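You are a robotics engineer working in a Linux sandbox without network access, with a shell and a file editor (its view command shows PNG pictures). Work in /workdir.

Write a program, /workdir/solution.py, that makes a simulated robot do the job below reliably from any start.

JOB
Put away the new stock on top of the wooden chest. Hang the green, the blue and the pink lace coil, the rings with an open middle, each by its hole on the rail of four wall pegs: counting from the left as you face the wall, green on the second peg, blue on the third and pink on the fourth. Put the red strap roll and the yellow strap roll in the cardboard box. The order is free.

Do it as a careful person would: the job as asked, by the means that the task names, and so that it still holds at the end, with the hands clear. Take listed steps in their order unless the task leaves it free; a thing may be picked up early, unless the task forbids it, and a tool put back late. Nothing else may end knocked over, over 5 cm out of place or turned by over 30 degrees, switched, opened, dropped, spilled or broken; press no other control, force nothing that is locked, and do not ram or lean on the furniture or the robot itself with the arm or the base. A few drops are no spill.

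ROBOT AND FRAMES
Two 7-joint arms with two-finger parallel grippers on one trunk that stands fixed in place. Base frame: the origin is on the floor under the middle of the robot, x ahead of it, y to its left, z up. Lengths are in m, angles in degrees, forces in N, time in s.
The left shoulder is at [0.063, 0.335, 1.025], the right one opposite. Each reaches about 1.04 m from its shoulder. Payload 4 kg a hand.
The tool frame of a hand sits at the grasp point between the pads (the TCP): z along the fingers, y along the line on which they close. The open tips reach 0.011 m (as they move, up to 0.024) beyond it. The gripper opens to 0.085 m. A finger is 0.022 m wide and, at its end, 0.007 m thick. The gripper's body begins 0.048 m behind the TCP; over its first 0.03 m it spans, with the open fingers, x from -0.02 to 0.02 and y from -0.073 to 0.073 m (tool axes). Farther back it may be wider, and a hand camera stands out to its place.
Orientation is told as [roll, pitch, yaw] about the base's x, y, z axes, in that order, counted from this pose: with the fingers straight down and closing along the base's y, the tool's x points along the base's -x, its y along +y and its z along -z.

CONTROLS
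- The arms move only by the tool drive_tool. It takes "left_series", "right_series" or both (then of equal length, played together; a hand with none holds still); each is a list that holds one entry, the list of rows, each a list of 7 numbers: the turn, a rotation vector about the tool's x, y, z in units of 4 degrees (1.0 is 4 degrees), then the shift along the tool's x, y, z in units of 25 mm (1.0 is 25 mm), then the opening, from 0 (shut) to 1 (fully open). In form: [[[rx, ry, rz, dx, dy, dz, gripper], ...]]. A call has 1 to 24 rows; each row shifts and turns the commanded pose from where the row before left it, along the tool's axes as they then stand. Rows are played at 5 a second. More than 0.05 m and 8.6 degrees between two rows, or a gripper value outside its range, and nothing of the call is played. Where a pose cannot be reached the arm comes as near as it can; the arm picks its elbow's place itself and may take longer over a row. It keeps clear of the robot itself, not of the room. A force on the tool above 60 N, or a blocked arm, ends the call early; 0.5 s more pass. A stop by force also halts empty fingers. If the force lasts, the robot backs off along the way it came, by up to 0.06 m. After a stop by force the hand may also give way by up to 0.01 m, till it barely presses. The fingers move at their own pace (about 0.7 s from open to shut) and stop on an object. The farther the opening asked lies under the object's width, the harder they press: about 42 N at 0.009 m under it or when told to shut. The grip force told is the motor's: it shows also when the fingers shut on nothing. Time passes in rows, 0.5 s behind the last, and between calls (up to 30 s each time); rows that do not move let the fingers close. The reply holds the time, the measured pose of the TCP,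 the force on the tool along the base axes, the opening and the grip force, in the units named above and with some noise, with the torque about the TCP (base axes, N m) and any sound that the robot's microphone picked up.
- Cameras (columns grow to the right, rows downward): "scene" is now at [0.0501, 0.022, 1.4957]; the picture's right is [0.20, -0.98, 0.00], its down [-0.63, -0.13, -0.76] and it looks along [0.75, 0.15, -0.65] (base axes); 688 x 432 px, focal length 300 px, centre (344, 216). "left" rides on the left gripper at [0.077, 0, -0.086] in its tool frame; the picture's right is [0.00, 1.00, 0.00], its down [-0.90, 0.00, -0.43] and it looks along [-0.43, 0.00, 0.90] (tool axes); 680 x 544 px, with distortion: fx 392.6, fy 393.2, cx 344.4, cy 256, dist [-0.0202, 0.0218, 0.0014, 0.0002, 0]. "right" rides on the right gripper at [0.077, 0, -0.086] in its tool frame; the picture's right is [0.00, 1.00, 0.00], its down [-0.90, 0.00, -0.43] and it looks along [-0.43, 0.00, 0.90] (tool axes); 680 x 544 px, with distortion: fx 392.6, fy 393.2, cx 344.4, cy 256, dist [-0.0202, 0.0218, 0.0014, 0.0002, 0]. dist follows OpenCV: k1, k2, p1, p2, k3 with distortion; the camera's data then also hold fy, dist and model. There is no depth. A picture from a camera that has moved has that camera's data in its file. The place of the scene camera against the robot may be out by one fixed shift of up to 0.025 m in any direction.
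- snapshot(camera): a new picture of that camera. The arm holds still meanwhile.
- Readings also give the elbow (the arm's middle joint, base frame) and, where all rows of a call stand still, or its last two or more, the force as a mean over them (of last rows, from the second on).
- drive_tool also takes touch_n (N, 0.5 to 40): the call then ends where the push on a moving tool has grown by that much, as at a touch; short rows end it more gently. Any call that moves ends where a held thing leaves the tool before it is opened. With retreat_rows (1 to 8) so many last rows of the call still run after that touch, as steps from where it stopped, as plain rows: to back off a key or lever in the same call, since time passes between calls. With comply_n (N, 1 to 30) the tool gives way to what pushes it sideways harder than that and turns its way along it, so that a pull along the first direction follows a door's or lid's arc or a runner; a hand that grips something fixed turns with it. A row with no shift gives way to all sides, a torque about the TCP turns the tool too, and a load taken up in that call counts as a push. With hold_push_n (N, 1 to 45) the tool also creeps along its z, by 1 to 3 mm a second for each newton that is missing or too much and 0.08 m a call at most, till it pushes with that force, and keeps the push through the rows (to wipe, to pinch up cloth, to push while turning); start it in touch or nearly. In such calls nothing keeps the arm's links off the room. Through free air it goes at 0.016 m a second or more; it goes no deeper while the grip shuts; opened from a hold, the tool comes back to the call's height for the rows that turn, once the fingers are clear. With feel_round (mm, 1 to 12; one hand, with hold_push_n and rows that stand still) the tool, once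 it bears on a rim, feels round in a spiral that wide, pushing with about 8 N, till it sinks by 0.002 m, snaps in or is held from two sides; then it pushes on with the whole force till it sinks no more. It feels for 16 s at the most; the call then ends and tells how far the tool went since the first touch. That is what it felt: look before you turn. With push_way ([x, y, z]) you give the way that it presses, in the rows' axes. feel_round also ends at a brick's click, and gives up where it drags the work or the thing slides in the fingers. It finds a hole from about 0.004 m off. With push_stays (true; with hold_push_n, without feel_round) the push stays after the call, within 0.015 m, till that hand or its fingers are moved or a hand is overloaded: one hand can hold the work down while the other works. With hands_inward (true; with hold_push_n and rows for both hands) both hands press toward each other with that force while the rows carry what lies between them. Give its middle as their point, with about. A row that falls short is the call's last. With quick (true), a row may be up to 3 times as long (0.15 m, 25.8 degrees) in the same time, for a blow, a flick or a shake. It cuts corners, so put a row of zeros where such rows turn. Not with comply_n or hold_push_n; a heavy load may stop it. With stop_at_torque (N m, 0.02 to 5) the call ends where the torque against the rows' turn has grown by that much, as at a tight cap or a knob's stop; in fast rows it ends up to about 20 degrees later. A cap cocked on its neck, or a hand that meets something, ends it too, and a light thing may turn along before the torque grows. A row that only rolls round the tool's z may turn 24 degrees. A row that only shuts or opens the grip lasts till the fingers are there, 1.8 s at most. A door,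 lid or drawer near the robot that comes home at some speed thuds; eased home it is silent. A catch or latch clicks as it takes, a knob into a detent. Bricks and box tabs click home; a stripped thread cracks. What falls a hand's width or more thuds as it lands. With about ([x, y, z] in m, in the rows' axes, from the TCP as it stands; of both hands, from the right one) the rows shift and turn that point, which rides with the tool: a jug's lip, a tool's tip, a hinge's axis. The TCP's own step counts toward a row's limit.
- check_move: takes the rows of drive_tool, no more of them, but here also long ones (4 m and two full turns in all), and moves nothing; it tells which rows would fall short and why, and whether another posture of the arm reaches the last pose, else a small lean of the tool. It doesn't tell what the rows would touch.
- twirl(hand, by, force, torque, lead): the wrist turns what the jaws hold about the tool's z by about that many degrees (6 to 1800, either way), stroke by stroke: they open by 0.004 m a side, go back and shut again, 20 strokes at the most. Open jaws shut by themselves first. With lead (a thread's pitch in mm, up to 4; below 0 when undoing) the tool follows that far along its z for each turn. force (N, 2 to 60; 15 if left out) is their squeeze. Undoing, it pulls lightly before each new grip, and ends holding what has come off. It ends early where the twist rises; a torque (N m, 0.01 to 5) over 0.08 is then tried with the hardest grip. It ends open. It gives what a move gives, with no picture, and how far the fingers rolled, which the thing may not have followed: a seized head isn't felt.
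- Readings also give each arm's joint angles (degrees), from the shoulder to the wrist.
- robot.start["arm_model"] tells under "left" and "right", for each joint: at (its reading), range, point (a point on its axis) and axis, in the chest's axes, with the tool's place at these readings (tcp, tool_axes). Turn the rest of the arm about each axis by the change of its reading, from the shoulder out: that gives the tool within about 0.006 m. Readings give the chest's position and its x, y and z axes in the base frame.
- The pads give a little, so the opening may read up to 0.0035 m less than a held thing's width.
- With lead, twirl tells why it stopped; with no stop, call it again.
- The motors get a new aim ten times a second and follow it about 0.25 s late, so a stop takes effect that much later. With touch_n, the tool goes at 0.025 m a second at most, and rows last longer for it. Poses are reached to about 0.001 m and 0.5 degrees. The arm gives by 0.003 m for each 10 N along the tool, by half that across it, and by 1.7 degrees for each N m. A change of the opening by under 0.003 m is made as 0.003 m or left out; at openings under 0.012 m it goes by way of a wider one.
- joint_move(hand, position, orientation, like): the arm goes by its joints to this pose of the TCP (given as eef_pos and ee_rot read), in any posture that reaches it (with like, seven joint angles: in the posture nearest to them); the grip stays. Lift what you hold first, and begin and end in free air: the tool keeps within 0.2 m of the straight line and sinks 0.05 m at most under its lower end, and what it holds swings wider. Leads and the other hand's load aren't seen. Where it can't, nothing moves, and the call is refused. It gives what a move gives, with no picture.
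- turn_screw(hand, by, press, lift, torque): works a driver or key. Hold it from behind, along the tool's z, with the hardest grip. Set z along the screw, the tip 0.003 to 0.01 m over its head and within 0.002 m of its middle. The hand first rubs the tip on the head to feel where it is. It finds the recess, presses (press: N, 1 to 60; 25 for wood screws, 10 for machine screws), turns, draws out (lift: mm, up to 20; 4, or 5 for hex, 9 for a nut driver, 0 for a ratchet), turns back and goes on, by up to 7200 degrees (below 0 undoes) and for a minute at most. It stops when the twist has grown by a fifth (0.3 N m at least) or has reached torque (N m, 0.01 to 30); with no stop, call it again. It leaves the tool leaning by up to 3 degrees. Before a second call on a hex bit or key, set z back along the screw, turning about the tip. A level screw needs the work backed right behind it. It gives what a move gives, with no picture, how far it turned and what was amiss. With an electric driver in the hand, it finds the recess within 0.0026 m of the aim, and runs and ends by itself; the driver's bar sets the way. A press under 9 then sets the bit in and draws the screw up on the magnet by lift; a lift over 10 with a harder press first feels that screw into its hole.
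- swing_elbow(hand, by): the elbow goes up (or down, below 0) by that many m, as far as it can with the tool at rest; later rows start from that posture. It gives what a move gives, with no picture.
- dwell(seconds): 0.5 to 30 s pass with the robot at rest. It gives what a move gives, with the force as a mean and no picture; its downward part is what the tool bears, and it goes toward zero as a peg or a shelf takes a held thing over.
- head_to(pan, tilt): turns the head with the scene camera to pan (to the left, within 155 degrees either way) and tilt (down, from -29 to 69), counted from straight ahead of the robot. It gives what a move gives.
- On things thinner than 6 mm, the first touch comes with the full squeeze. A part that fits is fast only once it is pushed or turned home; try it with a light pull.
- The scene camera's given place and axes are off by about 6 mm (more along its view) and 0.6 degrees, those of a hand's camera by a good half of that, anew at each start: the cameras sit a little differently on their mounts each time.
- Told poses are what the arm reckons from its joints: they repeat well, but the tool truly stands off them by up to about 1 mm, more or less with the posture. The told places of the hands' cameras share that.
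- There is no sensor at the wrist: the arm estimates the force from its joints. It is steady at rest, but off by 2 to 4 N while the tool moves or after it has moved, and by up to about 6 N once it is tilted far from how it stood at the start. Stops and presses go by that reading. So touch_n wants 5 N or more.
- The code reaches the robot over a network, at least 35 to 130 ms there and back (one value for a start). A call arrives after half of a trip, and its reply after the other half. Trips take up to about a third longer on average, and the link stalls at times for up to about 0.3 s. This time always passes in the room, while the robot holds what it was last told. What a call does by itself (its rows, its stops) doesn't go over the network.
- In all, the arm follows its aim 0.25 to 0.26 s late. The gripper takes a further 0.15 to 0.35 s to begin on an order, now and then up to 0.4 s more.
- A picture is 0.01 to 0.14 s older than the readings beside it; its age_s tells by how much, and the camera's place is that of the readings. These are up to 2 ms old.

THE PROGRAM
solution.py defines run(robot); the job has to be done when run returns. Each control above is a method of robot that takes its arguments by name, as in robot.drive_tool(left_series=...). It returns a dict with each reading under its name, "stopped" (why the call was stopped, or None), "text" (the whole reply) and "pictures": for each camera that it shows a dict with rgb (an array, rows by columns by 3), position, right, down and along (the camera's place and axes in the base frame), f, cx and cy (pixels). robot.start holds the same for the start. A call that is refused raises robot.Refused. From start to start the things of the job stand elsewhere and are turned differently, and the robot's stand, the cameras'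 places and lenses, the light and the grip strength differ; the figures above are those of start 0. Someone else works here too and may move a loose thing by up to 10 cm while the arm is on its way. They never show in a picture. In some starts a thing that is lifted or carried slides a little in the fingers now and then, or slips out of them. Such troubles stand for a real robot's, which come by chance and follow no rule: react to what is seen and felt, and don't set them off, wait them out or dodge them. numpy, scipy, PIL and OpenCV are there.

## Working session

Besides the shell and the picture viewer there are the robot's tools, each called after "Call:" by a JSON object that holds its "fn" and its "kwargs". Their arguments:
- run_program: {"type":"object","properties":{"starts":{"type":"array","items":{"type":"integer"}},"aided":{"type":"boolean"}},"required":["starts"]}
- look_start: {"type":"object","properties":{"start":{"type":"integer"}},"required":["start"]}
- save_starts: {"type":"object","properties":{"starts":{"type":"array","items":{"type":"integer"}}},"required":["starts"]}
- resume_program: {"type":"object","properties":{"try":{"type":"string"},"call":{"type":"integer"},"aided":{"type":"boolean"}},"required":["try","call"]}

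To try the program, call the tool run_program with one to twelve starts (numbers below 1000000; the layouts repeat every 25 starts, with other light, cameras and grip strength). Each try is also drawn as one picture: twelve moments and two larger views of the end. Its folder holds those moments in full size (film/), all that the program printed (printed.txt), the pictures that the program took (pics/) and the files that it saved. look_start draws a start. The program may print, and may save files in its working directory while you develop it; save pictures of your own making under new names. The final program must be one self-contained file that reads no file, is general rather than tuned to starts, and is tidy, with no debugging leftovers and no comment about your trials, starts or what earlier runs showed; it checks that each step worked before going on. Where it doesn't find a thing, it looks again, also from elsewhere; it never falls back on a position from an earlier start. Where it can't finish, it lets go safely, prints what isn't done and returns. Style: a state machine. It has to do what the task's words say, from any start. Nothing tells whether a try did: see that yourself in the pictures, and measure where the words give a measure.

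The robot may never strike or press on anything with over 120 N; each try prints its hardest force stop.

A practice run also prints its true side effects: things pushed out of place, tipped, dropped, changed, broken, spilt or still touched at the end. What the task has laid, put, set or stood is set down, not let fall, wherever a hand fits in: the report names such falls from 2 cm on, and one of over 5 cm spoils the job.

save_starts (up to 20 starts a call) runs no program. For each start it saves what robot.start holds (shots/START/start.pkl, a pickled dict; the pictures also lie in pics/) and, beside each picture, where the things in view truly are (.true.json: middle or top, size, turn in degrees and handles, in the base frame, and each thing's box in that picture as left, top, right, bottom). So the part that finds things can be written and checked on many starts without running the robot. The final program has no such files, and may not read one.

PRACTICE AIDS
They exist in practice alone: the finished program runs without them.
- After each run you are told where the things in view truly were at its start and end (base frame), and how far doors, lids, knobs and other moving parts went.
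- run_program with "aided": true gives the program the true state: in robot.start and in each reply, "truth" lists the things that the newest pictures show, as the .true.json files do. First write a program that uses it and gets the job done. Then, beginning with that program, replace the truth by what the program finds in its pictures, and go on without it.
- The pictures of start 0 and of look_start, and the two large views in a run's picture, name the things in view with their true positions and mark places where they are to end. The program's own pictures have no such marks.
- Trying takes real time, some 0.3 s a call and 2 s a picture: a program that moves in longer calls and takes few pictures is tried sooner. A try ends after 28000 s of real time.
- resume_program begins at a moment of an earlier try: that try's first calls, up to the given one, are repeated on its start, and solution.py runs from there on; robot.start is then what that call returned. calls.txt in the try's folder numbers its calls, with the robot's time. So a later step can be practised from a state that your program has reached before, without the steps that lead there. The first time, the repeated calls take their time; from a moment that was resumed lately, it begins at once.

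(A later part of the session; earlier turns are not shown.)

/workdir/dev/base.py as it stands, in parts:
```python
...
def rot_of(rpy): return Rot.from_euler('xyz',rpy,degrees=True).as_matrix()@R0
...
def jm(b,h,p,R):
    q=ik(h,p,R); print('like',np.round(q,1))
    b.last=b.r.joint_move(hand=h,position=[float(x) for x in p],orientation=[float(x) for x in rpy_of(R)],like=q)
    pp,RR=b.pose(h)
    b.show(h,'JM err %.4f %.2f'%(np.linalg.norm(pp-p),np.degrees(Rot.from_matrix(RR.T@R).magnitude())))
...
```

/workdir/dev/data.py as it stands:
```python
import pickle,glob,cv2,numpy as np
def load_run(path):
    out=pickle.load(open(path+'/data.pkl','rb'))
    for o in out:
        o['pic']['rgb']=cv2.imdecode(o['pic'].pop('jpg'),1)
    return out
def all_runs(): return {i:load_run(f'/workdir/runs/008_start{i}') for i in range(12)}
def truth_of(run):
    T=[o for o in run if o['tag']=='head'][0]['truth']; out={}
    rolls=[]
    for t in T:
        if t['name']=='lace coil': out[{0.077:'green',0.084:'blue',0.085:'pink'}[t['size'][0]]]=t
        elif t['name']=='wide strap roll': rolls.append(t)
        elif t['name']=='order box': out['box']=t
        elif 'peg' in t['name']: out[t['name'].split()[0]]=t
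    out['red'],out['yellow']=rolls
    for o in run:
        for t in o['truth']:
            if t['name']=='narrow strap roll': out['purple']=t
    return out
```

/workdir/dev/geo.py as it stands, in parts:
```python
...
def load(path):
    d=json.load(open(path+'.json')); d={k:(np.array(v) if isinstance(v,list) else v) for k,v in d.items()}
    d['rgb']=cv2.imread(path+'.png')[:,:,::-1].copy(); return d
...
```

View /workdir/pics/m0.png

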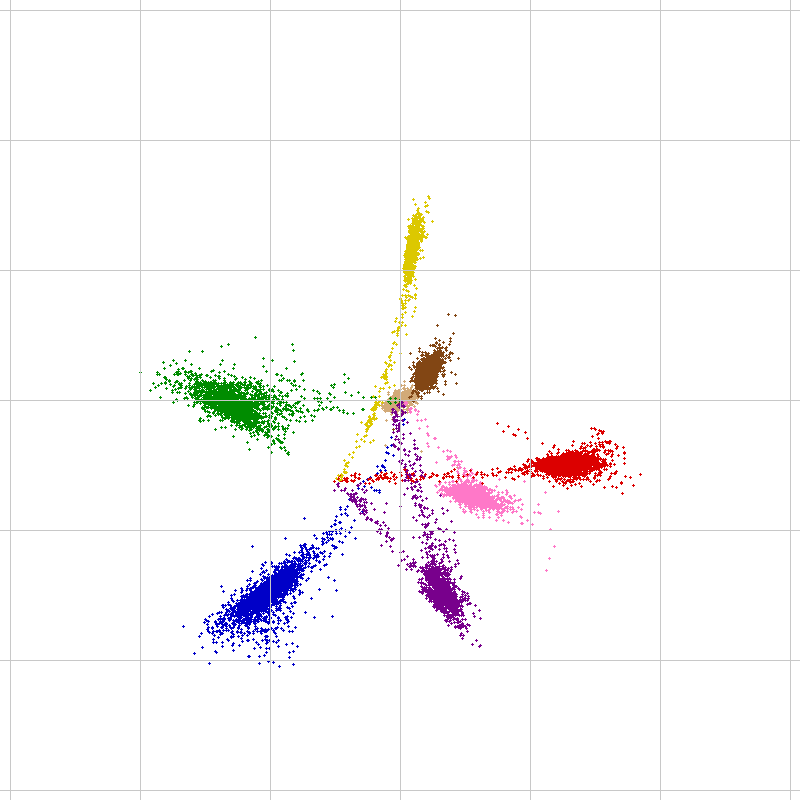

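```bash
cd /workdir; cat > dev/p0_head.py <<'EOF'
"""Hang three lace coils on their wall pegs and put two strap rolls in the box.

Job is a state machine. It measures the chest, the wall and the pegs, and then
handles one thing at a time: survey, aim, grasp, and hang it, box it or set it
down where a better grasp can be had. What is done is always read from pictures.
"""

import itertools
from dataclasses import dataclass
from enum import Enum, auto

import cv2
import numpy as np
from scipy.ndimage import map_coordinates
from scipy.spatial.transform import Rotation

EOF
cat > dev/p1_vision.py <<'EOF'
# ------------------------------------------------------------------- the job

PEG_OF = {"green": 1, "blue": 2, "pink": 3}  # counted from 0, from the left
ROLLS = ("red", "yellow")
PEG_COUNT = 4

# Half length, half width, half height and edge rounding of each thing (m).
SHAPES = {
    "green": (0.0385, 0.0345, 0.0115, 0.009),
    "blue": (0.0420, 0.0380, 0.0110, 0.009),
    "pink": (0.0425, 0.0380, 0.0105, 0.009),
    "red": (0.0375, 0.0375, 0.0090, 0.001),
    "yellow": (0.0375, 0.0375, 0.0090, 0.001),
    "purple": (0.0320, 0.0320, 0.0060, 0.001),
    "box": (0.1100, 0.0750, 0.0250, 0.0),
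}
CARDBOARD = 0.003  # thickness of the box's walls and floor
PEG_RADIUS = 0.0055
PEG_REACH = 0.108  # from the wall to a peg's tip

# Colours as (log R/G, log G/B), counted from the colour of the chest's wood.
TINTS = {
    "wood": (0.0, 0.0),
    "grey": (-0.22, -0.25),
    "box": (0.11, 0.11),
    "green": (-0.62, -0.01),
    "blue": (-0.49, -0.72),
    "pink": (0.27, -0.37),
    "red": (0.64, -0.25),
    "yellow": (0.04, 0.57),
    "purple": (0.15, -0.70),
}

# ----------------------------------------------------------------- the robot

MAX_GAP = 0.085
FINGER_HALF_WIDTH = 0.011
CAMERA_IN_TOOL = np.array([0.077, 0.0, -0.086])
UP = np.array([0.0, 0.0, 1.0])


def unit(v):
    return v / np.linalg.norm(v, axis=-1, keepdims=True)


def turn(axis, degrees):
    """Rotation matrices about one of the axes "x", "y" or "z"."""
    vectors = np.multiply.outer(np.radians(degrees), np.eye(3)["xyz".index(axis)])
    return Rotation.from_rotvec(vectors).as_matrix()


def hand_axes(heading, tilt):
    """Tool axes with the fingers leaning from straight down toward a heading, camera ahead."""
    return turn("z", heading) @ turn("y", -np.asarray(tilt)) @ np.diag([1.0, -1.0, -1.0])


def angle_between(axes_a, axes_b):
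    return np.degrees(Rotation.from_matrix(axes_a.T @ axes_b).magnitude())


def tip_reach(gap):
    """How far the fingertips stand beyond the TCP: they swing forward as they close."""
    return np.sqrt(0.0575**2 - (gap / 2 - 0.0055) ** 2) - 0.033


# ------------------------------------------------------------------ pictures


def disc(size):
    return cv2.getStructuringElement(cv2.MORPH_ELLIPSE, (size, size))


def log_colour(rgb):
    """Per pixel: the tint, which shade and exposure leave alone, and the log brightness."""
    log = np.log(cv2.GaussianBlur(rgb.astype(np.float32), (0, 0), 0.9) + 4)
    return log[..., :2] - log[..., 1:], log.mean(axis=2)


def wood_tint(rgb):
    """The wood's tint in this camera, from a picture that shows the chest and the grey room."""
    tints = log_colour(rgb)[0].reshape(-1, 2)
    edges = np.linspace(-0.8, 0.8, 161)
    counts = cv2.GaussianBlur(np.histogram2d(*tints.T, bins=(edges, edges))[0], (0, 0), 2.5)
    to_grey = np.round(-100 * np.array(TINTS["grey"])).astype(int)
    paired = counts * np.roll(counts, to_grey, axis=(0, 1))
    wood = edges[list(np.unravel_index(paired.argmax(), paired.shape))]
    for _ in range(5):
        wood = np.median(tints[np.linalg.norm(tints - wood, axis=1) < 0.07], axis=0)
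    return wood


def components(mask, min_area):
    """The connected parts of a mask, largest first."""
    count, index, stats, _ = cv2.connectedComponentsWithStats(mask.astype(np.uint8))
    order = sorted(range(1, count), key=lambda i: -stats[i, cv2.CC_STAT_AREA])
    return [index == i for i in order if stats[i, cv2.CC_STAT_AREA] >= min_area]


def pixels_of(mask):
    return np.argwhere(mask)[:, ::-1].astype(float)


@dataclass
class Blob:
    """A patch of one colour in a picture, with the planes that touch its free outline."""

    origin: np.ndarray
    ray: np.ndarray
    spread: float  # half of the angle that it spans at its widest
    normals: np.ndarray
    whole: float  # the share of its outline that nothing hides


class Camera:
    """The pinhole model of one picture; shift corrects the told place, along the camera's axes."""

    def __init__(self, picture, shift=(0.0, 0.0, 0.0)):
        told = np.column_stack([picture[key] for key in ("right", "down", "along")])
        self.axes = Rotation.from_matrix(told).as_matrix()
        self.origin = picture["position"] + self.axes @ shift
        self.matrix = np.array(
            [
                [picture["f"], 0, picture["cx"]],
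                [0, picture.get("fy", picture["f"]), picture["cy"]],
                [0, 0, 1],
            ]
        )
        self.dist = np.array(picture.get("dist", np.zeros(5)), float)

    def flat(self, pixels):
        """Pixels as points on the plane one unit ahead of the lens."""
        pixels = np.asarray(pixels, float).reshape(-1, 1, 2)
        return cv2.undistortPoints(pixels, self.matrix, self.dist).reshape(-1, 2)

    def rays(self, pixels):
        flat = self.flat(pixels)
        return unit(np.column_stack([flat, np.ones(len(flat))]) @ self.axes.T)

    def pixels(self, local):
        """Pixels of points that are given in the camera's own frame."""
        x, y = local[..., 0] / local[..., 2], local[..., 1] / local[..., 2]
        k1, k2, p1, p2, k3 = self.dist
        r2 = x * x + y * y
        radial = 1 + r2 * (k1 + r2 * (k2 + r2 * k3))
        u = x * radial + 2 * p1 * x * y + p2 * (r2 + 2 * x * x)
        v = y * radial + 2 * p2 * x * y + p1 * (r2 + 2 * y * y)
        return np.stack([u, v], axis=-1) * np.diag(self.matrix)[:2] + self.matrix[:2, 2]

    def project(self, points):
        return self.pixels((points - self.origin) @ self.axes)


def on_plane(origin, rays, point, normal=UP):
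    """Where rays from an origin meet a plane."""
    return origin + rays * ((point - origin) @ normal / (rays @ normal))[..., None]


def crossing(origins, rays):
    """The point nearest to several rays, and its largest distance from one of them."""
    across = np.eye(3) - rays[:, :, None] * rays[:, None, :]
    point = np.linalg.lstsq(across.sum(0), np.einsum("nij,nj->i", across, origins), rcond=None)[0]
    return point, np.linalg.norm(np.cross(point - origins, rays), axis=1).max()


class View(Camera):
    """A picture whose pixels are sorted by colour."""

    def __init__(self, picture, shift, wood):
        super().__init__(picture, shift)
        tint, self.brightness = log_colour(picture["rgb"])
        self.distance = {
            name: np.linalg.norm(tint - (wood + centre), axis=2) for name, centre in TINTS.items()
        }
        self.nearest = np.min(list(self.distance.values()), axis=0)
        self.dark = self.has("grey") & (self.brightness < np.percentile(self.brightness, 80) - 0.6)

    def has(self, name, within=np.inf):
        return (self.distance[name] <= self.nearest) & (self.distance[name] < within)

    def masks(self, name):
        """The patches of a thing's colour, largest first."""
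        if name == "box":
            core = self.has(name, 0.12).astype(np.uint8)
            return components(cv2.morphologyEx(core, cv2.MORPH_OPEN, disc(5)), 150)[:6]
        core = self.has(name, 0.25).astype(np.uint8)
        core = cv2.morphologyEx(core, cv2.MORPH_OPEN, disc(3))
        plain = np.min([self.distance[other] for other in ("wood", "grey", "box")], axis=0)
        patches = components(cv2.dilate(core, disc(7)), 90)[:6]
        return [patch & (self.distance[name] < plain) for patch in patches]

    def blobs(self, name):
        return [self.blob(mask) for mask in self.masks(name)]

    def blob(self, mask):
        hull = cv2.convexHull(pixels_of(mask).astype(np.int32)).reshape(-1, 2)
        angles = np.linspace(0, 2 * np.pi, 48, endpoint=False)
        ways = np.column_stack([np.cos(angles), np.sin(angles)])
        extent = self.flat(hull) @ ways.T
        touch = hull[extent.argmax(axis=0)]
        hidden = cv2.morphologyEx((self.dark & ~mask).astype(np.uint8), cv2.MORPH_OPEN, disc(7))
        hidden[[0, -1], :] = hidden[:, [0, -1]] = 1
        free = cv2.dilate(hidden, disc(9))[touch[:, 1], touch[:, 0]] == 0
        offsets = extent.max(axis=0) + 0.5 / self.matrix[0, 0]
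        normals = unit(np.column_stack([ways, -offsets]) @ self.axes.T)
        ray = unit(self.rays(touch).mean(axis=0))
        spread = np.arccos(np.clip(self.rays(hull) @ ray, -1, 1)).max()
        return Blob(self.origin, ray, spread, normals[free], free.mean())


def finger_shift(pictures, tool_poses):
    """The error in a hand camera's told place, found from the edges of its open fingers."""
    half_gap, tip = MAX_GAP / 2, tip_reach(MAX_GAP)
    outline = np.array(
        [
            [FINGER_HALF_WIDTH, half_gap + 0.006, tip],
            [FINGER_HALF_WIDTH, half_gap, tip],
            [-FINGER_HALF_WIDTH, half_gap, tip],
            [-FINGER_HALF_WIDTH, half_gap, tip - 0.036],
        ]
    )
    along = np.linspace(0.15, 0.85, 8)[:, None]
    edges = np.array([a + along * (b - a) for a, b in itertools.pairwise(outline)])
    edges = np.concatenate([edges, edges * [1, -1, 1]])
    sides = np.repeat([1.0, -1.0], 3)[:, None, None]
    prepared = []
    for picture, (position, axes) in zip(pictures, tool_poses):
        camera = Camera(picture)
        local = (edges @ axes.T + position - camera.origin) @ camera.axes
        way = unit(np.diff(camera.pixels(local[:, [0, -1]]), axis=1))
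        outward = sides * way[..., ::-1] * [-1, 1]
        prepared.append((camera, local, outward, log_colour(picture["rgb"])[1]))

    def contrast(shifts, width):
        total = 0
        for camera, local, outward, brightness in prepared:
            image = np.exp(brightness / 2)
            spots = camera.pixels(local - shifts[:, None, None])
            outside, inside = (
                map_coordinates(image, (spots + sign * width * outward).T[::-1], order=1).T
                for sign in (1, -1)
            )
            total = total + (outside - inside).mean(axis=(1, 2))
        return total

    shift = np.zeros(3)
    for span, count, width in ((0.012, 21, 3.5), (0.002, 11, 2.0), (0.0005, 7, 1.5)):
        steps = np.linspace(-span, span, count)
        shifts = shift + np.array(list(itertools.product(steps, repeat=3)))
        shift = shifts[contrast(shifts, width).argmax()]
    return shift


# -------------------------------------------------------------------- things


@dataclass
class Thing:
    """A thing of known shape at a pose, and how well that pose fitted the pictures (m)."""

    name: str
    centre: np.ndarray
    axes: np.ndarray
    misfit: float = 0.0

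    @property
    def half(self):
        return np.array(SHAPES[self.name][:3])

    @property
    def lean(self):
        return np.degrees(np.arccos(min(1.0, abs(self.axes[2, 2]))))

    def extent(self, directions):
        """How far it reaches from its centre along unit directions."""
        local = np.abs(directions @ self.axes)
        if self.name == "box":
            return local @ self.half
        rounding = SHAPES[self.name][3]
        scaled = local * (self.half - rounding)
        return np.hypot(scaled[..., 0], scaled[..., 1]) + scaled[..., 2] + rounding

    def moved(self, change):
        """The thing shifted by change[:3] and turned about its own axes by change[3:6]."""
        axes = self.axes @ Rotation.from_rotvec(change[3:6]).as_matrix()
        return Thing(self.name, self.centre + change[:3], axes)

    def fitted(self, blobs, leeway):
        """The nearby pose that best touches the blobs' outlines; leeway bounds each of six ways."""
        normals = np.concatenate([blob.normals for blob in blobs])
        offsets = np.concatenate([blob.normals @ blob.origin for blob in blobs])
        scale = np.append(leeway, 0.0003)  # the last: how much a colour patch may be too small

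        def gaps(x):
            trial = self.moved(x * scale)
            return normals @ trial.centre + trial.extent(normals) - offsets - x[6] * scale[6]

        x = np.zeros(7)
        for noise in (0.01, 0.01, 0.005, 0.003, 0.002, 0.001, 0.001, 0.001, 0.001):
            gap = gaps(x)
            slopes = np.column_stack([(gaps(x + 1e-3 * step) - gap) / 1e-3 for step in np.eye(7)])
            weighted = slopes.T / (noise**2 + gap**2)
            x = x - np.linalg.solve(weighted @ slopes + np.eye(7), weighted @ gap + x)
        best = self.moved(x * scale)
        best.misfit = np.minimum(np.abs(gaps(x)), 0.006).mean() if len(normals) >= 12 else np.inf
        return best


def lying_flat(name, blobs, floor):
    """The pose of a thing that lies flat at the height floor and shows as these blobs."""
    half = SHAPES[name]
    centre = on_plane(blobs[0].origin, blobs[0].ray, UP * (floor + half[2]))
    yaws = (0,) if half[0] == half[1] else (0, 45, 90, 135)
    leeway = (0.05, 0.05, 0, 0, 0, 0.5)
    fits = [Thing(name, centre, turn("z", yaw)).fitted(blobs, leeway) for yaw in yaws]
    return min(fits, key=lambda thing: thing.misfit)


EOF
cat dev/p0_head.py dev/p1_vision.py > dev/vis.py; cat > dev/t_vis.py <<'EOF'
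import sys,pickle,time; sys.path.insert(0,'/workdir/dev')
from data import *; from vis import *
from base import rot_of
np.set_printoptions(precision=1,suppress=True,linewidth=200)
D=all_runs(); E={}; CAL={}
for i,run in D.items():
    T=truth_of(run); st=pickle.load(open(f'/workdir/shots/{i}/start.pkl','rb'))
    wood={};shift={'scene':np.zeros(3)}
    for o in run:
        if o['tag'] in('over','head'): wood[o['cam']]=wood_tint(o['pic']['rgb'])
        if o['tag']=='over':
            h=o['cam']; t=time.time()
            a=finger_shift([o['pic'],st['pictures'][h]],[o['pose'],(np.array(st[h+'_eef_pos']),rot_of(st[h+'_ee_rot']))])
            pv=[p for p in run if p['tag']=='peg' and p['cam']==h]
            b=finger_shift([p['pic'] for p in pv],[p['pose'] for p in pv])
            shift[h]=a; print(i,h,'shift',a*1e3,b*1e3,'wood',wood[h]*100,wood_tint(pv[0]['pic']['rgb'])*100,'%.2fs'%(time.time()-t))
    CAL[i]=(wood,shift)
    for o in run:
        if o['tag']=='peg': continue
        v=View(o['pic'],shift[o['cam']],wood[o['cam']])
        for name in SHAPES:
            if name not in T: continue
            c=np.array(T[name]['centre'])
            bl=[b for b in v.blobs(name) if np.linalg.norm(np.cross(c-b.origin,b.ray))<(0.04 if name!='box' else 0.08)]
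            if not bl or bl[0].whole<0.85: 
                if o['tag']=='head': print('   missing',i,name,[b.whole for b in bl])
                continue
            th=lying_flat(name,bl[:1],0.86)
            e=th.centre-c; yaw=np.degrees(np.arctan2(th.axes[1,0],th.axes[0,0]))
            ey=(yaw-T[name]['yaw']+90)%180-90 if name in PEG_OF or name=='box' else 0
            E.setdefault((o['tag'].split()[0],name),[]).append([e[0]*1e3,e[1]*1e3,ey,th.misfit*1e3])
for k,v in sorted(E.items()):
    v=np.array(v); print(k,len(v),'mean',v.mean(0),'sd',v.std(0),'max',np.abs(v).max(0))
pickle.dump(CAL,open('/workdir/dev/cal.pkl','wb'))
EOF
python3 dev/t_vis.py
```

```text
0 left shift [2.8 2.6 4.6] [2.4 4.4 5.6] wood [22.6 29.9] [23.1 30.3] 1.30s
0 right shift [-2.4 -0.4  0.8] [-2.  -2.6  1.6] wood [23.1 29.9] [22.4 29.9] 1.27s
   missing 0 box [np.float64(0.6875)]
1 left shift [0.2 2.4 0.4] [-0.2  1.4  0. ] wood [18.7 26. ] [18.5 25.9] 1.41s
1 right shift [ 1.  -1.6  5. ] [-0.2  1.   5.8] wood [21.6 26.9] [20.7 26.5] 1.44s
   missing 1 box [np.float64(0.7083333333333334)]
2 left shift [ 1.2 -3.6  4. ] [ 1.2 -4.2  3.4] wood [25.3 27.4] [25.3 27.5] 1.47s
2 right shift [-1.4 -1.8  1.3] [-0.8 -3.2  1.4] wood [25. 25.] [23.8 24.4] 1.42s
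3 left shift [3.6 1.6 6.4] [ 3.8 -0.8  4.8] wood [22.4 24.3] [22.8 24.8] 1.39s
3 right shift [ 0.6 -1.2 -7. ] [ 1.   1.8 -3.8] wood [23.3 24.1] [22.9 24.3] 1.38s
   missing 3 box [np.float64(0.7291666666666666)]
4 left shift [0.6 3.6 1.8] [1.  4.3 2.2] wood [14.8 23.6] [15.2 24.1] 1.01s
4 right shift [0.6 2.6 1.2] [ -4.3  -1.6 -12.9] wood [17.1 25.5] [16.4 25.5] 1.09s
5 left shift [ 6.  -0.4 -2.2] [ 5.6 -0.8 -1.8] wood [22.2 28.4] [22.6 28.4] 1.02s
5 right shift [3.2 0.4 8. ] [ 2.8 -0.4  8. ] wood [22.9 27.5] [22.3 27.1] 1.41s
   missing 5 box [np.float64(0.7291666666666666)]
6 left shift [-0.2  4.1 -1.8] [-0.4  3.1 -1.1] wood [17.  25.2] [17.2 26. ] 1.17s
6 right shift [0.2 1.  3.2] [-0.8 -1.6  4. ] wood [15.3 22.8] [14.7 23.4] 1.05s
   missing 6 box [np.float64(0.8125)]
7 left shift [3.2 1.  3.2] [ 2.8 -0.6  4.2] wood [21.  25.1] [21.5 25.2] 1.03s
7 right shift [5.4 0.8 2.8] [5.2 3.  3.8] wood [20.1 25.1] [19.3 24.9] 1.02s
8 left shift [ 1.4 -0.2 -0.4] [ 2.2  2.2 -1.4] wood [23.7 28.9] [23.3 28.6] 1.36s
8 right shift [ 0.8 -3.   0.4] [ 0.6 -2.8  0.2] wood [17.6 25.2] [17.1 25.2] 1.39s
9 left shift [-3.  -1.8 -2.6] [-3.6 -3.4 -3.7] wood [19.2 23.1] [20.8 24.8] 1.37s
9 right shift [2.6 0.8 0.4] [ 1.8  0.  -1.2] wood [16.5 21.3] [15.7 21.2] 1.05s
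   missing 9 box [np.float64(0.7916666666666666)]
10 left shift [-2.4 -2.6 -0.6] [-2.2 -2.6 -1.2] wood [23.  27.4] [24.2 28.7] 1.10s
10 right shift [ 1.6 -1.   0.8] [ 3.  -0.4 -1.2] wood [24.8 30.3] [24. 30.] 1.11s
   missing 10 box [np.float64(0.7708333333333334)]
11 left shift [2.2 2.6 7.8] [1.4 0.6 7.3] wood [23.9 26.9] [24.5 27.3] 1.42s
11 right shift [1.6 1.6 0.1] [ 2.2  3.2 -0.4] wood [24.1 25.1] [23.  24.7] 1.40s
('head', 'blue') 12 mean [ 7.9  1.7 -2.3  2.2] sd [11.9 10.2 46.6  0.6] max [29.9 23.7 75.3  2.9]
('head', 'box') 5 mean [ 1.4 10.   0.4  3. ] sd [15.   4.1  1.8  0.3] max [26.6 15.9  3.   3.5]
('head', 'green') 12 mean [ 6.3  5.6 -0.6  1.8] sd [12.   9.7 28.9  0.8] max [25.4 18.7 64.4  2.9]
('head', 'pink') 12 mean [6.6 0.5 7.2 0.6] sd [14.  11.2  4.6  0.1] max [31.7 29.1 14.   0.8]
('head', 'purple') 12 mean [15.6 -0.5  0.   1.3] sd [15.3 12.8  0.   0.7] max [40.4 36.1  0.   2.5]
('head', 'red') 12 mean [15.5  6.5  0.   1. ] sd [17.5 13.   0.   0.3] max [50.5 29.1  0.   1.9]
('head', 'yellow') 12 mean [18.3  1.8  0.   1. ] sd [17.1 13.2  0.   0.3] max [47.4 36.6  0.   1.6]
('look', 'blue') 24 mean [-0.5 -0.3 -4.1  0.7] sd [1.6 2.5 5.  0.2] max [ 3.   5.6 18.3  1.3]
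('look', 'box') 9 mean [ 1.7 -0.5 -0.1  1.2] sd [2.1 0.9 0.5 0.5] max [4.5 1.8 0.9 1.9]
('look', 'green') 21 mean [ 0.7 -0.8 -4.2  0.8] sd [ 1.7  1.6 12.   0.4] max [ 5.   4.1 32.9  1.7]
('look', 'pink') 15 mean [0.2 0.6 5.  0.5] sd [1.5 1.6 2.9 0. ] max [3.  3.8 8.9 0.6]
('look', 'purple') 6 mean [-0.9 -0.5  0.   1.4] sd [2.3 2.  0.  1.1] max [5.6 3.4 0.  3.5]
('look', 'red') 25 mean [ 1.1 -0.2  0.   0.4] sd [2.  1.2 0.  0.1] max [5.6 3.5 0.  0.8]
('look', 'yellow') 19 mean [ 1.  -0.4  0.   0.3] sd [1.8 1.5 0.  0.1] max [3.6 2.9 0.  0.5]
('over', 'blue') 19 mean [-0.   0.7 -9.2  1.6] sd [ 2.3  2.9 24.   0.5] max [ 4.6  6.2 69.8  2.3]
('over', 'box') 8 mean [ 1.6 -1.   0.3  1.6] sd [3.3 1.7 0.8 0.7] max [7.1 3.2 1.5 2.8]
('over', 'green') 22 mean [-0.  -0.8 -3.7  1.1] sd [ 2.7  2.7 11.2  0.5] max [ 7.2  5.8 28.2  2.1]
('over', 'pink') 17 mean [-0.5  1.1  7.   0.5] sd [2.2 2.5 4.9 0.1] max [ 5.4  7.3 15.7  0.7]
('over', 'purple') 24 mean [ 1.7 -0.2  0.   0.6] sd [3.3 2.6 0.  0.2] max [7.9 6.4 0.  0.9]
('over', 'red') 23 mean [2.8 0.6 0.  0.6] sd [3.5 2.5 0.  0.1] max [9.9 7.4 0.  0.7]
('over', 'yellow') 24 mean [ 2.5 -0.4  0.   0.5] sd [4.  2.6 0.  0.1] max [9.8 6.5 0.  0.8]
```

```bash
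cd /workdir; ls; ls dev; ls runs; cat dev/p0_head.py; cat dev/p1_vision.py
```

```text
dev
pics
runs
shots
solution.py
start0
base.py
cal.pkl
data.py
geo.py
mont.py
p0_head.py
p1_vision.py
t_vis.py
vis.py
002_start1
003_start0
004_start1
005_start1
006_start1
007_start1
008_start0
008_start1
008_start10
008_start11
008_start2
008_start3
008_start4
008_start5
008_start6
008_start7
008_start8
008_start9
"""Hang three lace coils on their wall pegs and put two strap rolls in the box.

Job is a state machine. It measures the chest, the wall and the pegs, and then
handles one thing at a time: survey, aim, grasp, and hang it, box it or set it
down where a better grasp can be had. What is done is always read from pictures.
"""

import itertools
from dataclasses import dataclass
from enum import Enum, auto

import cv2
import numpy as np
from scipy.ndimage import map_coordinates
from scipy.spatial.transform import Rotation

# ------------------------------------------------------------------- the job

PEG_OF = {"green": 1, "blue": 2, "pink": 3}  # counted from 0, from the left
ROLLS = ("red", "yellow")
PEG_COUNT = 4

# Half length, half width, half height and edge rounding of each thing (m).
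SHAPES = {
    "green": (0.0385, 0.0345, 0.0115, 0.009),
    "blue": (0.0420, 0.0380, 0.0110, 0.009),
    "pink": (0.0425, 0.0380, 0.0105, 0.009),
    "red": (0.0375, 0.0375, 0.0090, 0.001),
    "yellow": (0.0375, 0.0375, 0.0090, 0.001),
    "purple": (0.0320, 0.0320, 0.0060, 0.001),
    "box": (0.1100, 0.0750, 0.0250, 0.0),
}
CARDBOARD = 0.003  # thickness of the box's walls and floor
PEG_RADIUS = 0.0055
PEG_REACH = 0.108  # from the wall to a peg's tip

# Colours as (log R/G, log G/B), counted from the colour of the chest's wood.
TINTS = {
    "wood": (0.0, 0.0),
    "grey": (-0.22, -0.25),
    "box": (0.11, 0.11),
    "green": (-0.62, -0.01),
    "blue": (-0.49, -0.72),
    "pink": (0.27, -0.37),
    "red": (0.64, -0.25),
    "yellow": (0.04, 0.57),
    "purple": (0.15, -0.70),
}

# ----------------------------------------------------------------- the robot

MAX_GAP = 0.085
FINGER_HALF_WIDTH = 0.011
CAMERA_IN_TOOL = np.array([0.077, 0.0, -0.086])
UP = np.array([0.0, 0.0, 1.0])


def unit(v):
    return v / np.linalg.norm(v, axis=-1, keepdims=True)


def turn(axis, degrees):
    """Rotation matrices about one of the axes "x", "y" or "z"."""
    vectors = np.multiply.outer(np.radians(degrees), np.eye(3)["xyz".index(axis)])
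    return Rotation.from_rotvec(vectors).as_matrix()


def hand_axes(heading, tilt):
    """Tool axes with the fingers leaning from straight down toward a heading, camera ahead."""
    return turn("z", heading) @ turn("y", -np.asarray(tilt)) @ np.diag([1.0, -1.0, -1.0])


def angle_between(axes_a, axes_b):
    return np.degrees(Rotation.from_matrix(axes_a.T @ axes_b).magnitude())


def tip_reach(gap):
    """How far the fingertips stand beyond the TCP: they swing forward as they close."""
    return np.sqrt(0.0575**2 - (gap / 2 - 0.0055) ** 2) - 0.033


# ------------------------------------------------------------------ pictures


def disc(size):
    return cv2.getStructuringElement(cv2.MORPH_ELLIPSE, (size, size))


def log_colour(rgb):
    """Per pixel: the tint, which shade and exposure leave alone, and the log brightness."""
    log = np.log(cv2.GaussianBlur(rgb.astype(np.float32), (0, 0), 0.9) + 4)
    return log[..., :2] - log[..., 1:], log.mean(axis=2)


def wood_tint(rgb):
    """The wood's tint in this camera, from a picture that shows the chest and the grey room."""
    tints = log_colour(rgb)[0].reshape(-1, 2)
    edges = np.linspace(-0.8, 0.8, 161)
    counts = cv2.GaussianBlur(np.histogram2d(*tints.T, bins=(edges, edges))[0], (0, 0), 2.5)
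    to_grey = np.round(-100 * np.array(TINTS["grey"])).astype(int)
    paired = counts * np.roll(counts, to_grey, axis=(0, 1))
    wood = edges[list(np.unravel_index(paired.argmax(), paired.shape))]
    for _ in range(5):
        wood = np.median(tints[np.linalg.norm(tints - wood, axis=1) < 0.07], axis=0)
    return wood


def components(mask, min_area):
    """The connected parts of a mask, largest first."""
    count, index, stats, _ = cv2.connectedComponentsWithStats(mask.astype(np.uint8))
    order = sorted(range(1, count), key=lambda i: -stats[i, cv2.CC_STAT_AREA])
    return [index == i for i in order if stats[i, cv2.CC_STAT_AREA] >= min_area]


def pixels_of(mask):
    return np.argwhere(mask)[:, ::-1].astype(float)


@dataclass
class Blob:
    """A patch of one colour in a picture, with the planes that touch its free outline."""

    origin: np.ndarray
    ray: np.ndarray
    spread: float  # half of the angle that it spans at its widest
    normals: np.ndarray
    whole: float  # the share of its outline that nothing hides


class Camera:
    """The pinhole model of one picture; shift corrects the told place, along the camera's axes."""

    def __init__(self, picture, shift=(0.0, 0.0, 0.0)):
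        told = np.column_stack([picture[key] for key in ("right", "down", "along")])
        self.axes = Rotation.from_matrix(told).as_matrix()
        self.origin = picture["position"] + self.axes @ shift
        self.matrix = np.array(
            [
                [picture["f"], 0, picture["cx"]],
                [0, picture.get("fy", picture["f"]), picture["cy"]],
                [0, 0, 1],
            ]
        )
        self.dist = np.array(picture.get("dist", np.zeros(5)), float)

    def flat(self, pixels):
        """Pixels as points on the plane one unit ahead of the lens."""
        pixels = np.asarray(pixels, float).reshape(-1, 1, 2)
        return cv2.undistortPoints(pixels, self.matrix, self.dist).reshape(-1, 2)

    def rays(self, pixels):
        flat = self.flat(pixels)
        return unit(np.column_stack([flat, np.ones(len(flat))]) @ self.axes.T)

    def pixels(self, local):
        """Pixels of points that are given in the camera's own frame."""
        x, y = local[..., 0] / local[..., 2], local[..., 1] / local[..., 2]
        k1, k2, p1, p2, k3 = self.dist
        r2 = x * x + y * y
        radial = 1 + r2 * (k1 + r2 * (k2 + r2 * k3))
        u = x * radial + 2 * p1 * x * y + p2 * (r2 + 2 * x * x)
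        v = y * radial + 2 * p2 * x * y + p1 * (r2 + 2 * y * y)
        return np.stack([u, v], axis=-1) * np.diag(self.matrix)[:2] + self.matrix[:2, 2]

    def project(self, points):
        return self.pixels((points - self.origin) @ self.axes)


def on_plane(origin, rays, point, normal=UP):
    """Where rays from an origin meet a plane."""
    return origin + rays * ((point - origin) @ normal / (rays @ normal))[..., None]


def crossing(origins, rays):
    """The point nearest to several rays, and its largest distance from one of them."""
    across = np.eye(3) - rays[:, :, None] * rays[:, None, :]
    point = np.linalg.lstsq(across.sum(0), np.einsum("nij,nj->i", across, origins), rcond=None)[0]
    return point, np.linalg.norm(np.cross(point - origins, rays), axis=1).max()


class View(Camera):
    """A picture whose pixels are sorted by colour."""

    def __init__(self, picture, shift, wood):
        super().__init__(picture, shift)
        tint, self.brightness = log_colour(picture["rgb"])
        self.distance = {
            name: np.linalg.norm(tint - (wood + centre), axis=2) for name, centre in TINTS.items()
        }
        self.nearest = np.min(list(self.distance.values()), axis=0)
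        self.dark = self.has("grey") & (self.brightness < np.percentile(self.brightness, 80) - 0.6)

    def has(self, name, within=np.inf):
        return (self.distance[name] <= self.nearest) & (self.distance[name] < within)

    def masks(self, name):
        """The patches of a thing's colour, largest first."""
        if name == "box":
            core = self.has(name, 0.12).astype(np.uint8)
            return components(cv2.morphologyEx(core, cv2.MORPH_OPEN, disc(5)), 150)[:6]
        core = self.has(name, 0.25).astype(np.uint8)
        core = cv2.morphologyEx(core, cv2.MORPH_OPEN, disc(3))
        plain = np.min([self.distance[other] for other in ("wood", "grey", "box")], axis=0)
        patches = components(cv2.dilate(core, disc(7)), 90)[:6]
        return [patch & (self.distance[name] < plain) for patch in patches]

    def blobs(self, name):
        return [self.blob(mask) for mask in self.masks(name)]

    def blob(self, mask):
        hull = cv2.convexHull(pixels_of(mask).astype(np.int32)).reshape(-1, 2)
        angles = np.linspace(0, 2 * np.pi, 48, endpoint=False)
        ways = np.column_stack([np.cos(angles), np.sin(angles)])
        extent = self.flat(hull) @ ways.T
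        touch = hull[extent.argmax(axis=0)]
        hidden = cv2.morphologyEx((self.dark & ~mask).astype(np.uint8), cv2.MORPH_OPEN, disc(7))
        hidden[[0, -1], :] = hidden[:, [0, -1]] = 1
        free = cv2.dilate(hidden, disc(9))[touch[:, 1], touch[:, 0]] == 0
        offsets = extent.max(axis=0) + 0.5 / self.matrix[0, 0]
        normals = unit(np.column_stack([ways, -offsets]) @ self.axes.T)
        ray = unit(self.rays(touch).mean(axis=0))
        spread = np.arccos(np.clip(self.rays(hull) @ ray, -1, 1)).max()
        return Blob(self.origin, ray, spread, normals[free], free.mean())


def finger_shift(pictures, tool_poses):
    """The error in a hand camera's told place, found from the edges of its open fingers."""
    half_gap, tip = MAX_GAP / 2, tip_reach(MAX_GAP)
    outline = np.array(
        [
            [FINGER_HALF_WIDTH, half_gap + 0.006, tip],
            [FINGER_HALF_WIDTH, half_gap, tip],
            [-FINGER_HALF_WIDTH, half_gap, tip],
            [-FINGER_HALF_WIDTH, half_gap, tip - 0.036],
        ]
    )
    along = np.linspace(0.15, 0.85, 8)[:, None]
    edges = np.array([a + along * (b - a) for a, b in itertools.pairwise(outline)])
    edges = np.concatenate([edges, edges * [1, -1, 1]])
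    sides = np.repeat([1.0, -1.0], 3)[:, None, None]
    prepared = []
    for picture, (position, axes) in zip(pictures, tool_poses):
        camera = Camera(picture)
        local = (edges @ axes.T + position - camera.origin) @ camera.axes
        way = unit(np.diff(camera.pixels(local[:, [0, -1]]), axis=1))
        outward = sides * way[..., ::-1] * [-1, 1]
        prepared.append((camera, local, outward, log_colour(picture["rgb"])[1]))

    def contrast(shifts, width):
        total = 0
        for camera, local, outward, brightness in prepared:
            image = np.exp(brightness / 2)
            spots = camera.pixels(local - shifts[:, None, None])
            outside, inside = (
                map_coordinates(image, (spots + sign * width * outward).T[::-1], order=1).T
                for sign in (1, -1)
            )
            total = total + (outside - inside).mean(axis=(1, 2))
        return total

    shift = np.zeros(3)
    for span, count, width in ((0.012, 21, 3.5), (0.002, 11, 2.0), (0.0005, 7, 1.5)):
        steps = np.linspace(-span, span, count)
        shifts = shift + np.array(list(itertools.product(steps, repeat=3)))
        shift = shifts[contrast(shifts, width).argmax()]
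    return shift


# -------------------------------------------------------------------- things


@dataclass
class Thing:
    """A thing of known shape at a pose, and how well that pose fitted the pictures (m)."""

    name: str
    centre: np.ndarray
    axes: np.ndarray
    misfit: float = 0.0

    @property
    def half(self):
        return np.array(SHAPES[self.name][:3])

    @property
    def lean(self):
        return np.degrees(np.arccos(min(1.0, abs(self.axes[2, 2]))))

    def extent(self, directions):
        """How far it reaches from its centre along unit directions."""
        local = np.abs(directions @ self.axes)
        if self.name == "box":
            return local @ self.half
        rounding = SHAPES[self.name][3]
        scaled = local * (self.half - rounding)
        return np.hypot(scaled[..., 0], scaled[..., 1]) + scaled[..., 2] + rounding

    def moved(self, change):
        """The thing shifted by change[:3] and turned about its own axes by change[3:6]."""
        axes = self.axes @ Rotation.from_rotvec(change[3:6]).as_matrix()
        return Thing(self.name, self.centre + change[:3], axes)

    def fitted(self, blobs, leeway):
        """The nearby pose that best touches the blobs' outlines; leeway bounds each of six ways."""
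        normals = np.concatenate([blob.normals for blob in blobs])
        offsets = np.concatenate([blob.normals @ blob.origin for blob in blobs])
        scale = np.append(leeway, 0.0003)  # the last: how much a colour patch may be too small

        def gaps(x):
            trial = self.moved(x * scale)
            return normals @ trial.centre + trial.extent(normals) - offsets - x[6] * scale[6]

        x = np.zeros(7)
        for noise in (0.01, 0.01, 0.005, 0.003, 0.002, 0.001, 0.001, 0.001, 0.001):
            gap = gaps(x)
            slopes = np.column_stack([(gaps(x + 1e-3 * step) - gap) / 1e-3 for step in np.eye(7)])
            weighted = slopes.T / (noise**2 + gap**2)
            x = x - np.linalg.solve(weighted @ slopes + np.eye(7), weighted @ gap + x)
        best = self.moved(x * scale)
        best.misfit = np.minimum(np.abs(gaps(x)), 0.006).mean() if len(normals) >= 12 else np.inf
        return best


def lying_flat(name, blobs, floor):
    """The pose of a thing that lies flat at the height floor and shows as these blobs."""
    half = SHAPES[name]
    centre = on_plane(blobs[0].origin, blobs[0].ray, UP * (floor + half[2]))
    yaws = (0,) if half[0] == half[1] else (0, 45, 90, 135)
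    leeway = (0.05, 0.05, 0, 0, 0, 0.5)
    fits = [Thing(name, centre, turn("z", yaw)).fitted(blobs, leeway) for yaw in yaws]
    return min(fits, key=lambda thing: thing.misfit)
```

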